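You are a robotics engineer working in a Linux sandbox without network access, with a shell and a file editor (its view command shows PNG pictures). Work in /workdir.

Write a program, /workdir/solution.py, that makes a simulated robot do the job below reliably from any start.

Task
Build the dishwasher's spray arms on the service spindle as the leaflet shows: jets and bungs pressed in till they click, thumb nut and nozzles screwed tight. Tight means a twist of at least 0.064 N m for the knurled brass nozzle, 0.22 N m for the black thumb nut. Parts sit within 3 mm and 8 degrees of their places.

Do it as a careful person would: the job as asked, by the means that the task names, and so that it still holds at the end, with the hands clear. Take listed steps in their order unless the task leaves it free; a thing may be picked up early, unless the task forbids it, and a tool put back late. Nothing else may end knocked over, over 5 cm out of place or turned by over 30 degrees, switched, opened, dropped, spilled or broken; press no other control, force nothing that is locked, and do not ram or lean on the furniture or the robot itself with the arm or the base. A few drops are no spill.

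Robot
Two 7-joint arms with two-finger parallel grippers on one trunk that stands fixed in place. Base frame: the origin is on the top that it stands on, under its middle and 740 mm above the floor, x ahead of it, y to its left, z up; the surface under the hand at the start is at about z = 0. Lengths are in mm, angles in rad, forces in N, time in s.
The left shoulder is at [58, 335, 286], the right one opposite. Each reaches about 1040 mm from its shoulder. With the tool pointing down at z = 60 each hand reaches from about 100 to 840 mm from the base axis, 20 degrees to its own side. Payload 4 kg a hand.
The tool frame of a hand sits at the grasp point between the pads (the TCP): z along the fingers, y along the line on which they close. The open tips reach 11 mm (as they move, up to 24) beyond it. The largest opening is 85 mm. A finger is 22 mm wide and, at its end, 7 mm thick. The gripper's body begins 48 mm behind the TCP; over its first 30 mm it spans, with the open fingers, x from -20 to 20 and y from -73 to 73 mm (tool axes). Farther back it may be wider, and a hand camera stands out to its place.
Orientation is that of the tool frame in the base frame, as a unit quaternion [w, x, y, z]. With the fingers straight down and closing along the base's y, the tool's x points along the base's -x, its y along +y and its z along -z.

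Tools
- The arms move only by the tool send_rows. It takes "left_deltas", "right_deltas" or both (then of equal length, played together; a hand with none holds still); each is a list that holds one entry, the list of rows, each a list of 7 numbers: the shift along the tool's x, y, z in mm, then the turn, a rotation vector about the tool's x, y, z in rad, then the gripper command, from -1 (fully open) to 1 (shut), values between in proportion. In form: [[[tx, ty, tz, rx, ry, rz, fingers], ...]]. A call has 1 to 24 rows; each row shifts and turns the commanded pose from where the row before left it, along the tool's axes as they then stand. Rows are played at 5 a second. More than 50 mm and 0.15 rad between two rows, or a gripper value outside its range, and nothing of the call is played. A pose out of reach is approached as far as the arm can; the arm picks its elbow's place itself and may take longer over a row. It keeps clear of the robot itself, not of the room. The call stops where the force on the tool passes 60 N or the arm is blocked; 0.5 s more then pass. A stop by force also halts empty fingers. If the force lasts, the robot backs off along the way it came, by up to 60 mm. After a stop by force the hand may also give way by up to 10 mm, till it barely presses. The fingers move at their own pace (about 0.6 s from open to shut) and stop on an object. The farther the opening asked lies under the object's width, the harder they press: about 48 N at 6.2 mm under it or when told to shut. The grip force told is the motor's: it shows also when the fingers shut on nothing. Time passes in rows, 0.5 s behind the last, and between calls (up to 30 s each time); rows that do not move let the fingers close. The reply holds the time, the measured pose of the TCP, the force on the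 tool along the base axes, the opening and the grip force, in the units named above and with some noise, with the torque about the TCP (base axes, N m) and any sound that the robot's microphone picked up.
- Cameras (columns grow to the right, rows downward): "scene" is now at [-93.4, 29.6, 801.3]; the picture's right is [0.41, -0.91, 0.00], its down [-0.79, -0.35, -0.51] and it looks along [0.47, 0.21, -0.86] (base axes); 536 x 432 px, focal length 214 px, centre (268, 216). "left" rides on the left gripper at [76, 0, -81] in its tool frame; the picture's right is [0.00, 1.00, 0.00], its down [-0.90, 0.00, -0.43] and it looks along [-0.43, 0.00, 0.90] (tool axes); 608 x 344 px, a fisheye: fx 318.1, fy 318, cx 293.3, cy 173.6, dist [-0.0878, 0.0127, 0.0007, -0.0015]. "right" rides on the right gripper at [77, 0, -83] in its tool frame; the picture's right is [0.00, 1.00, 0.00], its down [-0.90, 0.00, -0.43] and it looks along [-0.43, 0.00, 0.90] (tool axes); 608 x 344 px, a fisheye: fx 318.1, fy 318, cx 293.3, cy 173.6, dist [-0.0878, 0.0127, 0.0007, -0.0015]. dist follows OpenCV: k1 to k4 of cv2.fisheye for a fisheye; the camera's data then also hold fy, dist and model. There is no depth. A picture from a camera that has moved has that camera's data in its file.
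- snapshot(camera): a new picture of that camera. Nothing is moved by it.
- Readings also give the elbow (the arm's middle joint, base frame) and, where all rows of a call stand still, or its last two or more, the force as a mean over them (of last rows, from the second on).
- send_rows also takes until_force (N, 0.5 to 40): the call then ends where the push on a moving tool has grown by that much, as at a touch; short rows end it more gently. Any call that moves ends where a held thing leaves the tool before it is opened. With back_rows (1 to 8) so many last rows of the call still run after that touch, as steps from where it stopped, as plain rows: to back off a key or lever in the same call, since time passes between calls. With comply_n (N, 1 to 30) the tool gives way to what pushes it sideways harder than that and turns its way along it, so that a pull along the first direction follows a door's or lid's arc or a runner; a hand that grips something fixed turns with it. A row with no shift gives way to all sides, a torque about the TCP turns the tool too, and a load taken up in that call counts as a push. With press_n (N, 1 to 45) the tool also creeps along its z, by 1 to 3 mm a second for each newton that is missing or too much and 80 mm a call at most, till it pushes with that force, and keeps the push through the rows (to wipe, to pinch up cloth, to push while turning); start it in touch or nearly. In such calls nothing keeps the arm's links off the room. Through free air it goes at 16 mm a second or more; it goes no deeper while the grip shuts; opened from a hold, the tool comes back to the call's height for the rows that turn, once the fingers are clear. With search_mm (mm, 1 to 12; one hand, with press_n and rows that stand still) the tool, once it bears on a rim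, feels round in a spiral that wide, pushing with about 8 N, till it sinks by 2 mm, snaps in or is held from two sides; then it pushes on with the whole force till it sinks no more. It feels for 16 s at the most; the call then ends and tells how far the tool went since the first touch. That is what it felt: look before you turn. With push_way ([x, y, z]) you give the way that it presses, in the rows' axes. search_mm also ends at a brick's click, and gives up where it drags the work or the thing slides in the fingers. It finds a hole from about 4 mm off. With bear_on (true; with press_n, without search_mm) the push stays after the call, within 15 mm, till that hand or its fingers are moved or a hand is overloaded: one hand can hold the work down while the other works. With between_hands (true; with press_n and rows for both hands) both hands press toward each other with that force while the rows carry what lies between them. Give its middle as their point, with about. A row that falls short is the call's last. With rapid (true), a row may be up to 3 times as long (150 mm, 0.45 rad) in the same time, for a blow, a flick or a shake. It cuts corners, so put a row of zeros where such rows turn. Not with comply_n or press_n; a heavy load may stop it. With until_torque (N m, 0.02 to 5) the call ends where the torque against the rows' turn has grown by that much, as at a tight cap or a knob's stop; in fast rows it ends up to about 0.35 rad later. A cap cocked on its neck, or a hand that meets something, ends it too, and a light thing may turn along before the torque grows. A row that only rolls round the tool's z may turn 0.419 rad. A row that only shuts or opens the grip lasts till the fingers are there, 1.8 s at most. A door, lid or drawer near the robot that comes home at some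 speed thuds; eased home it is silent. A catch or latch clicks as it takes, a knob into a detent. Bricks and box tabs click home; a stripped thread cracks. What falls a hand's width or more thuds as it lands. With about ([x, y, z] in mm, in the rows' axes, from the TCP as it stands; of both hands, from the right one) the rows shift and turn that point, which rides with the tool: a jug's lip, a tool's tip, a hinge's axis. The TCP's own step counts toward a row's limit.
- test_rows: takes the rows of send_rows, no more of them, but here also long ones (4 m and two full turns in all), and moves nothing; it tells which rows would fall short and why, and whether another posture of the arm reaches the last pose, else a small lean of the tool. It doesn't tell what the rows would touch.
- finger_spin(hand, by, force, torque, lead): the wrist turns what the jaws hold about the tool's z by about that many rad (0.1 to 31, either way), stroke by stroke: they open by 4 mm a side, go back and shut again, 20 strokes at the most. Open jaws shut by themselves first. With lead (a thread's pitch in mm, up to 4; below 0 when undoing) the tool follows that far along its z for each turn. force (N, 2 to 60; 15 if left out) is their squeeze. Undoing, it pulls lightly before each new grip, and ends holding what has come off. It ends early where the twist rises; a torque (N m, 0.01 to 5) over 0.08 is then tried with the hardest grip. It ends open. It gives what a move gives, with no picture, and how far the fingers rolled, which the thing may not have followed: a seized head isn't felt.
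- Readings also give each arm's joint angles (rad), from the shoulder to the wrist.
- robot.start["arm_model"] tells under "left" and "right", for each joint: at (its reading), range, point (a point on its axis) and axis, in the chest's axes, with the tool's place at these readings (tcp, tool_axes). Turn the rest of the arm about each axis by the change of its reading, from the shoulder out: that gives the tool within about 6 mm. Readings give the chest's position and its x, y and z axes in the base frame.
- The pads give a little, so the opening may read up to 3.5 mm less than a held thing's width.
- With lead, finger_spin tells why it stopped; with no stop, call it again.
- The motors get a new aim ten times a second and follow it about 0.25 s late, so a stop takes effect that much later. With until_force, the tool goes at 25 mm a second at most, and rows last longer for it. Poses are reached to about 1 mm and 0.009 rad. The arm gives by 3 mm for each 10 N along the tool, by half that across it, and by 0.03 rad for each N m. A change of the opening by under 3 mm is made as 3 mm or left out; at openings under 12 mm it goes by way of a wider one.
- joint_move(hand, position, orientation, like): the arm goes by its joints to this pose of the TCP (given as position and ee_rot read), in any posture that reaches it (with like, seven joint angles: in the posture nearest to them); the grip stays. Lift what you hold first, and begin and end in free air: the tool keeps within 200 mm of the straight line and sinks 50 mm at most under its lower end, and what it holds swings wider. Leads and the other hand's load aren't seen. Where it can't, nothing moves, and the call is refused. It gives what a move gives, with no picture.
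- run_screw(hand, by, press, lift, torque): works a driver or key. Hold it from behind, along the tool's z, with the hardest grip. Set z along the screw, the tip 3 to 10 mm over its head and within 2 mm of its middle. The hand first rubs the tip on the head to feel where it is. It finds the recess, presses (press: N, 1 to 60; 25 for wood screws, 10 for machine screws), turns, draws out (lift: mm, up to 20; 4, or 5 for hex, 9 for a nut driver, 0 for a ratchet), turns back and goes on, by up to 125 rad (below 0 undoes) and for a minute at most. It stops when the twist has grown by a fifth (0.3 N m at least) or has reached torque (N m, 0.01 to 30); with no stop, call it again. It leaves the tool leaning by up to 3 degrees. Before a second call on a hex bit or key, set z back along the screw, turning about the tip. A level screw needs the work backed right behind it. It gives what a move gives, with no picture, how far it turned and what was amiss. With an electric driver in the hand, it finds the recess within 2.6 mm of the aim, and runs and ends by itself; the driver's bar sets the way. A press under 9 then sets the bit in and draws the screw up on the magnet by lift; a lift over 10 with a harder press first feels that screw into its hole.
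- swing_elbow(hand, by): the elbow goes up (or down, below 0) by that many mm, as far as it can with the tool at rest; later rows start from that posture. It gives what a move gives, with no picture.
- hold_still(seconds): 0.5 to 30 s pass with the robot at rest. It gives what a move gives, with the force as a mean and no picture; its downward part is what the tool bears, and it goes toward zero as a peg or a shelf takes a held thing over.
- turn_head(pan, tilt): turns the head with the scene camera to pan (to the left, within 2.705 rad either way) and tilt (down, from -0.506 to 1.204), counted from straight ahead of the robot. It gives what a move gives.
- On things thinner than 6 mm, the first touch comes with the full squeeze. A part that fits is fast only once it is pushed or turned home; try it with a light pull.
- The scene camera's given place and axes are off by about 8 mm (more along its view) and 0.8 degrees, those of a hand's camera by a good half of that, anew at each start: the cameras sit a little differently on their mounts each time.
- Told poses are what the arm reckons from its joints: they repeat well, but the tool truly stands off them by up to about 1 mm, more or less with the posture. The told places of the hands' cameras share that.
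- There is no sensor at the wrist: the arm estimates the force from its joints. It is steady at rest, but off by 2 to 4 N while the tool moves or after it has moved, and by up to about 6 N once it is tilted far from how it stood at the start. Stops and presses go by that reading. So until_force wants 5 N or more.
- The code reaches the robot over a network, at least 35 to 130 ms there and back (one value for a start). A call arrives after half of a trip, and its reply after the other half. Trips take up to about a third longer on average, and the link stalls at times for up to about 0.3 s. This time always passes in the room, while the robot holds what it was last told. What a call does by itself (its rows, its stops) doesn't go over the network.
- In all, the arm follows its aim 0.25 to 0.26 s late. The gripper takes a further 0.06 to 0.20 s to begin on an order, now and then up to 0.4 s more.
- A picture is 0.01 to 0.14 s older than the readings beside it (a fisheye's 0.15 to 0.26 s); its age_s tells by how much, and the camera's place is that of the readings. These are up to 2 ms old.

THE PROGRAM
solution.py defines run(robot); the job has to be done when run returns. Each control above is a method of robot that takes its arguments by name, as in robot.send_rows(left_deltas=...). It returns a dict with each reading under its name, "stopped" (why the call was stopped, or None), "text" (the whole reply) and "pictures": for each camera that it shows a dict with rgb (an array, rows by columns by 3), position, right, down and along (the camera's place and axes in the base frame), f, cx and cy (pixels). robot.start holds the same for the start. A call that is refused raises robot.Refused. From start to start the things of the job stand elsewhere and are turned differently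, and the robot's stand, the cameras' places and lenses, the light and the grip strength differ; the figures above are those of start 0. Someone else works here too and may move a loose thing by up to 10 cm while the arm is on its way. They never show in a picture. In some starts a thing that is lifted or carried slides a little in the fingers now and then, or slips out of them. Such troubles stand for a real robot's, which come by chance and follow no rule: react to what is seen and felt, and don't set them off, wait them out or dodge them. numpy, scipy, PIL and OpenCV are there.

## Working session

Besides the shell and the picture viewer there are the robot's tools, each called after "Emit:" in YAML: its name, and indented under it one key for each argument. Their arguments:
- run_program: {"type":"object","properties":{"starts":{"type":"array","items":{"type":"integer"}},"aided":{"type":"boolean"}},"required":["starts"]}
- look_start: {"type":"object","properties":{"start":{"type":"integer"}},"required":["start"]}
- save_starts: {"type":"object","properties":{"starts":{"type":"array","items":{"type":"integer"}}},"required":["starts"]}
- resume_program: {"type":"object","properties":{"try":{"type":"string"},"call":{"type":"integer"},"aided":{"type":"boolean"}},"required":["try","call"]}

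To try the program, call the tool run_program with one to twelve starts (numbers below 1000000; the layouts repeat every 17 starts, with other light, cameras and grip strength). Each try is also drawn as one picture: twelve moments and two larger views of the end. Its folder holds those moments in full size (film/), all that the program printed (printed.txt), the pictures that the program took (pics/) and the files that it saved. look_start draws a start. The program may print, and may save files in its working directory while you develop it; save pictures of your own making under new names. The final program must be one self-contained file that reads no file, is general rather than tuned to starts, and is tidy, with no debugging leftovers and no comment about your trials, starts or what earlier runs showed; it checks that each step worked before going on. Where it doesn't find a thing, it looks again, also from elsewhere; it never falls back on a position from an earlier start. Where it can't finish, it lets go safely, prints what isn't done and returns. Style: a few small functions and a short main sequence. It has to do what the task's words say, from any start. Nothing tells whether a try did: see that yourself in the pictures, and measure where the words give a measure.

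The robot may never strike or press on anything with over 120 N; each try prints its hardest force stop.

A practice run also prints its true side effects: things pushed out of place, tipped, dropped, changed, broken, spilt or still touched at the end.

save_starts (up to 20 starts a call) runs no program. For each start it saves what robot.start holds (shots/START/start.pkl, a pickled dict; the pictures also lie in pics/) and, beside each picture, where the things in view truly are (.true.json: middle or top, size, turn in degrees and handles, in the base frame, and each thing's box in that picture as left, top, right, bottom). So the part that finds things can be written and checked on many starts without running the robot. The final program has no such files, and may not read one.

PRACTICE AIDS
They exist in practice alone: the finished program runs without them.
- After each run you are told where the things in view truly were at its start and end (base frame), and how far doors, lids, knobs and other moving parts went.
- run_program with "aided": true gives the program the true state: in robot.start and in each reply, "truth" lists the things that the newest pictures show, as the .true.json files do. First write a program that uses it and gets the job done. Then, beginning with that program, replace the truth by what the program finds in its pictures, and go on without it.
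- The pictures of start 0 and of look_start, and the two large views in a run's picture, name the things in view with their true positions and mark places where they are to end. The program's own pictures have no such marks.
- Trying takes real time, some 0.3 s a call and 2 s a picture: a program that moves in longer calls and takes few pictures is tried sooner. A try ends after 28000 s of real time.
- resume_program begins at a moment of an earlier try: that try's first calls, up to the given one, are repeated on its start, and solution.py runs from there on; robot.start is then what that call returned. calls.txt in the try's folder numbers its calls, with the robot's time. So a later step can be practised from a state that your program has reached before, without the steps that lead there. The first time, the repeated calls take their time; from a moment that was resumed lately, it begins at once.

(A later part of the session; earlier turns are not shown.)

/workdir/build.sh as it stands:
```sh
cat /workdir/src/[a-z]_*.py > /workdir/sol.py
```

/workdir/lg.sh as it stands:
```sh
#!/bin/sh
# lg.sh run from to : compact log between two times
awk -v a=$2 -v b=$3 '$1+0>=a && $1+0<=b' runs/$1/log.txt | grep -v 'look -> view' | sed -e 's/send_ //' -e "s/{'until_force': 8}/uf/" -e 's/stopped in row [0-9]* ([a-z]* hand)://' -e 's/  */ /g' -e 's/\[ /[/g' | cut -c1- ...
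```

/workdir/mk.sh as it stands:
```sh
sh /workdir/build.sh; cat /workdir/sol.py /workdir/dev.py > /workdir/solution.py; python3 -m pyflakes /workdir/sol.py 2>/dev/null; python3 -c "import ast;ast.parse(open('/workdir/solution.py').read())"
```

```bash
cd /workdir; sh mk.sh; ls runs | tail -12; grep -n "HARNESS\|SETBACK\|seek ->" runs/035*23*/log.txt | cut -c1-200
```

```text
033_start47
033_start48
033_start50
033_start51
033_start55
033_start57
033_start66
034_start57
035_start18
035_start20
035_start21
035_start23
167:  229.3 HARNESS drops bearing ring [315.5 637.  148.6]
169:  230.3 !! SETBACK the bearing ring slipped
196:  271.7 seek -> bearing ring [108.5 694.6   4.4] tilt 0 hd -78.3 score 0.92 TRUE err [ 0.5 -0.4 -0.6] tilt 0 yaw -174 (2.0s)
238:  326.1 HARNESS drops wash arm [240.3 625.4 121.4]
240:  327.2 !! SETBACK the wash arm slipped
250:  346.1 seek -> wash arm [196.3 706.8  10.9] tilt 0 hd -70.1 score 0.83 TRUE err [ 0.3 -0.2 -0.1] tilt 0 yaw 110 (1.2s)
294:  400.2 HARNESS drops jet [399.4 458.2 143.1]
296:  401.2 !! SETBACK the jet slipped
306:  416.8 seek -> jet [447.7 323.9   8. ] tilt 90 hd 101.9 score 0.95 TRUE err [ 0.7  0.9 -0. ] tilt 90 yaw -168 (0.4s)
323:  434.3 HARNESS drops jet [242.1 568.5 114. ]
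325:  435.3 !! SETBACK the jet slipped
335:  457.5 seek -> jet [273.7 644.8   8. ] tilt 90 hd -171.6 score 0.86 TRUE err [-0.3 -0.2  0. ] tilt 90 yaw -84 (0.4s)
342:  466.5 !! SETBACK the jet does not lie as it did
415:  624.8 seek -> jet [109.4 242.    8. ] tilt 90 hd 148.7 score 0.88 TRUE err [-0.6  0.  -0. ] tilt 90 yaw 58 (2.7s)
434:  648.8 HARNESS drops jet [401.  557.9 176.5]
436:  650.0 !! SETBACK the jet slipped
480:  738.5 seek -> jet [ 75.3 446.8   8. ] tilt 90 hd 86.5 score 0.90 TRUE err [ 0.3 -1.2 -0. ] tilt 90 yaw -3 (1.6s)
580:  864.0 !! SETBACK the jet does not lie as it did
665: 1033.7 !! SETBACK a jet is not to be found
749: 1201.2 !! SETBACK a jet is not to be found
827: 1375.5 !! SETBACK a jet is not to be found
914: 1559.0 !! SETBACK a jet is not to be found
991: 1742.6 !! SETBACK a jet is not to be found
992: 1742.6 HARNESS skips jet a jet is not to be found
1078: 1851.2 !! SETBACK the jet does not lie as it did
1088: 1866.3 seek -> jet [212.5 706.    8. ] tilt 90 hd -149.7 score 0.85 TRUE err [ 0.5 -1.  -0. ] tilt 90 yaw 120 (0.6s)
1186: 1995.2 !! SETBACK the bung does not lie as it did
1220: 2057.4 seek -> bung [ 27.7 974.6  10.5] tilt 90 hd -125.6 score 0.87 TRUE err [-0.3 -1.4 -0.5] tilt 90 yaw 142 (1.8s)
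1227: 2065.4 !! SETBACK the bung does not lie as it did
1305: 2232.6 !! SETBACK a bung is not to be found
1380: 2395.5 !! SETBACK a bung is not to be found
1461: 2578.9 !! SETBACK a bung is not to be found
1539: 2757.8 !! SETBACK a bung is not to be found
1540: 2757.8 HARNESS skips bung a bung is not to be found
1580: 2810.8 HARNESS drops bung [345.8 475.3 158.2]
1588: 2821.7 !! SETBACK the bung slipped
1600: 2839.9 seek -> bung [233.1 455.7  10.5] tilt 90 hd -96.4 score 0.89 TRUE err [ 0.1 -1.3 -0.5] tilt 90 yaw 172 (0.4s)
1616: 2860.2 HARNESS drops bung [267.9 476.9 157. ]
1618: 2861.2 !! SETBACK the bung slipped
1632: 2882.0 seek -> bung [208.8 493.6  10.5] tilt 90 hd 154.0 score 0.72 TRUE err [-0.2  0.6  0.5] tilt 60 yaw 94 (0.7s)
1688: 2959.8 HARNESS drops spacer sleeve [399.5 656.8 137.8]
1690: 2960.8 !! SETBACK the spacer sleeve slipped
1700: 2974.1 seek -> spacer sleeve [439.  693.1  12.5] tilt 90 hd -74.9 score 0.72 TRUE err [ 0.  -0.9  0.5] tilt 90 yaw 13 (0.4s)
1729: 3011.1 !! SETBACK the spacer sleeve does not lie as it did
1739: 3024.1 seek -> spacer sleeve [204.6 738.7  12.5] tilt 90 hd -90.9 score 0.76 TRUE err [ 0.6 -1.3 -0.5] tilt 90 yaw 0 (0.6s)
1780: 3076.0 HARNESS drops rinse arm [362.8 529.1 135.3]
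1782: 3077.1 !! SETBACK the rinse arm slipped
1792: 3093.6 seek -> rinse arm [420.3 592.5  13.5] tilt 90 hd -89.4 score 0.76 TRUE err [ -6.7  48.5 -28.5] tilt 102 yaw -36 (1.0s)
1799: 3102.0 !! SETBACK something is in the hand's way
1808: 3107.1 !! SETBACK something is in the hand's way
1817: 3112.2 !! SETBACK something is in the hand's way
1827: 3117.5 !! SETBACK the rinse arm does not lie as it did
1837: 3143.4 seek -> rinse arm [432.3 539.7  13.9] tilt 14 hd -47.6 score 0.76 TRUE err [-1.7  0.7 -0.1] tilt 174 yaw -49 (1.1s)
1844: 3155.8 !! SETBACK the rinse arm does not lie as it did
1845: 3155.8 HARNESS skips rinse arm the rinse arm does not lie as it did
1864: 3174.6 HARNESS drops thumb nut [401.6 553.9 118.9]
1866: 3175.8 !! SETBACK the thumb nut slipped
1955: 3351.8 seek -> thumb nut [382.7 547.1  25. ] tilt 90 hd 174.0 score 0.57 TRUE err [ 0.7 -1.9 -0. ] tilt 90 yaw 126 (4.9s)
1963: 3359.2 !! SETBACK the thumb nut does not lie as it did
2051: 3534.7 seek -> thumb nut [381.5 548.5  25. ] tilt 90 hd -100.9 score 0.56 TRUE err [-0.5 -0.5 -0. ] tilt 90 yaw 126 (5.0s)
2063: 3548.5 !! SETBACK the fingers do not get round the thumb nut
2148: 3724.3 seek -> thumb nut [372.9 560.   17. ] tilt 0 hd -130.1 score 0.68 TRUE err [ 0.9 -1.  -8. ] tilt 90 yaw 120 (4.7s)
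2155: 3724.3 !! SETBACK no hand gets at the thumb nut
2163: 3744.6 seek -> thumb nut [371.4 559.   17. ] tilt 0 hd 76.3 score 0.73 TRUE err [-0.6 -2.  -8. ] tilt 90 yaw 120 (0.6s)
2170: 3744.6 !! SETBACK no hand gets at the thumb nut
2261: 3958.1 seek -> thumb nut [370.6 559.3  17. ] tilt 0 hd 83.7 score 0.54 TRUE err [-1.4 -1.7 -8. ] tilt 90 yaw 120 (5.0s)
2268: 3958.1 !! SETBACK no hand gets at the thumb nut
2269: 3958.1 HARNESS skips thumb nut no hand gets at the thumb nut
2277: 3972.5 !! SETBACK the nozzle does not lie as it did
2287: 3986.2 seek -> nozzle [208.9 984.7   9.3] tilt 90 hd -1.3 score 0.82 TRUE err [-0.1 -0.3 -0.7] tilt 90 yaw 90 (0.5s)
2304: 4013.2 HARNESS drops nozzle [375.2 733.3 125.1]
2306: 4014.2 !! SETBACK the nozzle slipped
2317: 4033.4 seek -> nozzle [382.9 673.2  17.4] tilt 90 hd -178.5 score 0.88 TRUE err [ 0.9  0.2 -0.6] tilt 90 yaw -87 (0.4s)
2332: 4054.3 !! SETBACK the nozzle slipped
2342: 4068.3 seek -> nozzle [441.3 917.8   9.4] tilt 90 hd -20.9 score 0.85 TRUE err [ 0.3 -0.2 -0.6] tilt 90 yaw -110 (0.5s)
2374: 4119.1 !! SETBACK the nozzle is not on its thread
2384: 4136.6 seek -> nozzle [471.1 683.9   9.3] tilt 90 hd -146.4 score 0.74 TRUE err [ 0.1 -0.1 -0.7] tilt 90 yaw 122 (0.4s)
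2413: 4167.9 !! SETBACK the nozzle does not lie as it did
2423: 4187.4 seek -> nozzle [202.3 737.6   9.3] tilt 90 hd 106.6 score 0.88 TRUE err [ 0.3 -0.4  0.3] tilt 90 yaw -164 (0.5s)
2455: 4227.2 !! SETBACK the nozzle is not on its thread
2456: 4227.2 HARNESS skips nozzle the nozzle is not on its thread
2512: 4309.5 !! SETBACK the nozzle is not on its thread
2522: 4323.6 seek -> nozzle [159.  702.7   9.4] tilt 90 hd 75.5 score 0.88 TRUE err [-0.  -0.3 -0.6] tilt 90 yaw -16 (0.5s)
2554: 4364.6 !! SETBACK the nozzle is not on its thread
2564: 4384.7 seek -> nozzle [172.2 539.    9.4] tilt 90 hd -67.4 score 0.90 TRUE err [ 1.2  0.  -0.6] tilt 90 yaw 22 (0.5s)
2596: 4427.5 !! SETBACK the nozzle is not on its thread
2627: 4486.4 seek -> nozzle [503.5 617.9  12.5] tilt 0 hd 172.7 score 0.72 TRUE err [ 0.5 -0.1  0.5] tilt 32 yaw -110 (1.6s)
2659: 4521.4 !! SETBACK the nozzle is not on its thread
2675: 4564.4 seek -> nozzle [229.4 607.8   9.4] tilt 90 hd 7.2 score 0.76 TRUE err [ 1.4 -0.2 -1.6] tilt 133 yaw -3 (0.8s)
2682: 4574.3 !! SETBACK the nozzle does not lie as it did
2698: 4605.2 seek -> nozzle [229.5 607.5   9.4] tilt 90 hd 2.0 score 0.71 TRUE err [ 1.5 -0.5 -1.6] tilt 133 yaw -3 (0.9s)
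2730: 4653.7 !! SETBACK the nozzle is not on its thread
2731: 4653.7 HARNESS skips nozzle the nozzle is not on its thread
```

```bash
cd /workdir; sed -n 1,12p runs/035_start23/log.txt | cut -c1-150 >/dev/null; grep -A22 "survey ->" runs/035_start23/log.txt | cut -c1-120; ./lg.sh 035_start23 840 880 200; ./lg.sh 035_start23 1980 2070 200 | grep -v joint
```

```text
   51.8 survey -> 
      stand [357.3 619.7   4. ] tilt 0 hd 0.1
      big block [288.8 874.9   7.1] tilt 0 hd -0.0
      small block [405.3 395.4   7. ] tilt 0 hd 0.3
      wash arm [101.7 517.    8.1] tilt 2 hd -20.5
      rinse arm [301.6 311.4   6.8] tilt 0 hd -92.0
      jet [430.8 863.    8. ] tilt 90 hd -124.9
      jet [143.8 899.4   8. ] tilt 90 hd -30.2
      jet [258.1 650.1   8. ] tilt 90 hd 65.0
      jet [412.8 685.3  16. ] tilt 90 hd -58.9
      jet [312.4 572.9  16. ] tilt 90 hd 49.3
      jet [365.8 553.6  16.1] tilt 90 hd 150.3
      bung [164.8 853.   11. ] tilt 0 hd -80.9
      bung [168.7 773.2  11. ] tilt 0 hd -103.7
      nozzle [372.  713.5  17.4] tilt 90 hd -85.7
      nozzle [380.1 621.   17.4] tilt 90 hd -177.3
      bearing ring [197.8 679.7   4.5] tilt 0 hd 5.8
      spacer sleeve [472.7 692.6  14.9] tilt 0 hd 18.9
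      thumb nut [472.4 333.    8.9] tilt 0 hd 101.9
[('left', array([-0.5, -0.2,  2.9]))] (11.4s)
   51.8 plan_moving -> jet [412.8 685.3  16. ] tilt 90 hd -58.9 by left tilt 0/0 grip 0.0 cost 0.2/1.6 spare 14/14 to [4
   51.8 take [412.2 686.3  33.5]
   65.0    #25 joint l  [412.2 686.7 179. ] F [-0.7 -0.5 -1.6] w 85.2 g0 
 840.4 #441 l uf [352.8 559.8 79. ] F [1. -1.1 4.5] w 16.0 g46 
 841.6 #442 l [352.7 559.6 77.7] F [0.1 -1.3 0.7] w 30.4 g0 
 842.7 #443 l [352.9 559.7 89.6] F [0.6 -1.2 -0.4] w 30.4 g0 
 843.9 #444 l [353. 559.2 164. ] F [1.6 -0.6 -0.1] w 30.4 g0 
 843.9 press_home ('jet', 0, -45)
 846.1 #445 joint l [309.8 550.8 211.9] F [0.3 -1.2 -2. ] w 30.4 g0 
 848.2 #446 joint l [339.4 574.8 178.6] F [-0.4 -1.7 -0.2] w 30.4 g0 
 849.4 #447 l [340.1 574.6 109.9] F [-0.5 -0.9 -1. ] w 0.0 g37 
 851.0 #448 l uf [340.9 574.8 99.3] F [-0.2 -1.6 -0.2] w 0.0 g36 FORCE
 852.2 #449 l uf [340.7 574.9 99.2] F [-0.2 -1.8 0.2] w 0.0 g36 FORCE
 854.3 #450 l {'press_n': 25} [341.1 575.1 97.9] F [-2.8 -4.3 23.6] w 0.0 g36 heard: snap
 855.3 #451 l [340.6 574.6 98.3] F [0. -1.1 0.5] w 0.0 g36 
 856.5 #452 l [340.4 574.6 167.6] F [0.6 -1. -0.9] w 0.0 g37 
 857.6 #453 l [340.3 574.4 180.1] F [-0.3 -1.7 -2. ] w 0.0 g37 
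 858.4 #454 l [340.4 574.4 179.7] F [-0.3 -1.7 -2. ] w 0.0 g37 
 858.4 fit_part ('jet', 0, 80)
 858.4 plan_building -> None (0.4s)
 858.4 plan_moving -> jet [258.1 650.1 8. ] tilt 90 hd 65.0 by left tilt 0/0 grip 0.7 cost 0.8/2.5 spare 14/14 to [210. 709.7 25.2] (0.7s)
 858.4 take [258.1 650.1 25.2]
 862.4 #455 joint l [257.5 650.5 178.7] F [0.4 -0.5 -0.6] w 0.0 g37 
 864.0 #456 l [258.3 649.7 70. ] F [0.3 -1.9 -0.3] w 38.0 g0 
 864.0 !! SETBACK the jet does not lie as it did
 865.3 #458 l [258.5 650.5 82.6] F [0.3 -2.3 -1.9] w 38.0 g0 
 866.9 #459 l [258.5 650. 178.8] F [-0.3 -1.6 -1.4] w 38.0 g0 
 866.9 seek ('jet', array([258.1, 650.1, 8. ]))
 869.7 #460 joint l [236.4 689.7 200.4] F [-0.1 -0.1 -0.6] w 38.0 g0 
 870.9 #461 l [236.5 689.7 200.5] F [-0.3 0. -0.6] w 85.2 g0 
 876.8 #463 joint l [301.5 649. 188.1] F [-0.9 -0.8 -0.5] w 85.2 g0 
 877.5 #464 l [301.5 649. 188.2] F [-0.9 -0.7 -0.5] w 85.2 g0 
 1981.9 #1002 l {'press_n': 25} [340.5 507.2 97.7] F [-3.6 -3.6 24.3] w 0.0 g36 heard: snap
 1982.9 #1003 l [340.2 506.5 98.4] F [-0.1 -2.2 -1.3] w 0.0 g37 
 1984.0 #1004 l [339.9 507.2 168.8] F [-0.8 -1.6 -1.6] w 0.0 g36 
 1985.2 #1005 l [339.4 506.9 180.7] F [-1. -1.4 -1.5] w 0.0 g37 
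 1986.0 #1006 l [339.5 506.9 180.4] F [-1.1 -1.3 -1.7] w 0.0 g37 
 1986.0 fit_part ('bung', 0, 146)
 1986.0 plan_building -> bung [168.7 773.2 11. ] tilt 0 hd -103.7 by left tilt 0/0 grip 0.0 cost 0.1/0.2 spare 14/14 to [339.5 765.7 90.5] (1.7s)
 1986.0 take [168.7 773.2 34.5]
 1995.2 #1008 l [168.6 773.7 78.6] F [-1. -0.7 -0.5] w 34.8 g0 
 1995.2 !! SETBACK the bung does not lie as it did
 1996.5 #1010 l [168.6 773.4 91.4] F [-0.5 -2.1 -2.7] w 34.8 g0 
 1997.9 #1011 l [169.2 773. 179. ] F [0. -1.2 -2.5] w 34.8 g0 
 1997.9 seek ('bung', array([168.7, 773.2, 11. ]))
 2000.7 #1013 l [135.9 804.6 200.1] F [-0.2 -0.7 -1.9] w 85.2 g0 
 2007.6 #1016 l [210.4 785. 188.3] F [-1.2 0.1 -1.4] w 85.2 g0 
 2014.3 #1019 l [180.6 851.6 188.6] F [-0.9 -0.8 -1.3] w 85.2 g0 
 2020.8 #1022 l [252.5 829.9 188.1] F [-2.4 -1.3 -1.5] w 85.2 g0 
 2027.2 #1025 l [186.4 656.8 188.2] F [-0.2 -0.9 -1.6] w 85.2 g0 
 2033.0 #1028 l [253.6 622. 188.5] F [-0.9 -0.8 -1.7] w 85.2 g0 
 2039.6 #1031 l [186.1 761.1 134.1] F [0.1 -1.6 -1. ] w 85.2 g0 
 2043.6 #1034 l [186.1 618.1 134.3] F [-0.6 -2.8 -0.2] w 85.2 g0 
 2049.8 #1037 l [157.6 962.1 200. ] F [0.4 -0.9 0.1] w 85.2 g0 
 2057.4 #1040 l [234. 945.4 199.9] F [-0.6 -1.2 -1.9] w 85.2 g0 
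 2057.4 seek -> bung [27.7 974.6 10.5] tilt 90 hd -125.6 score 0.87 TRUE err [-0.3 -1.4 -0.5] tilt 90 yaw 142 (1.8s)
 2057.4 fit_part ('bung', 0, 146)
 2057.4 plan_building -> bung [164.8 853. 11. ] tilt 0 hd -80.9 by left tilt 0/0 grip 0.0 cost 0.1/0.2 spare 14/14 to [339.5 765.7 90.5] (1.9s)
 2057.4 take [164.8 853. 34.5]
 2065.4 #1043 l [165.1 853.2 80.2] F [-1.1 -1.2 -1.6] w 35.6 g0 
 2065.4 !! SETBACK the bung does not lie as it did
 2067.0 #1045 l [164.5 852.3 91.8] F [-0.5 -1.6 -2.4] w 35.6 g0 
 2068.3 #1046 l [164.5 853.1 177.9] F [-0.8 -0.6 -1.5] w 35.6 g0 
 2068.3 seek ('bung', array([164.8, 853. , 11. ]))
```

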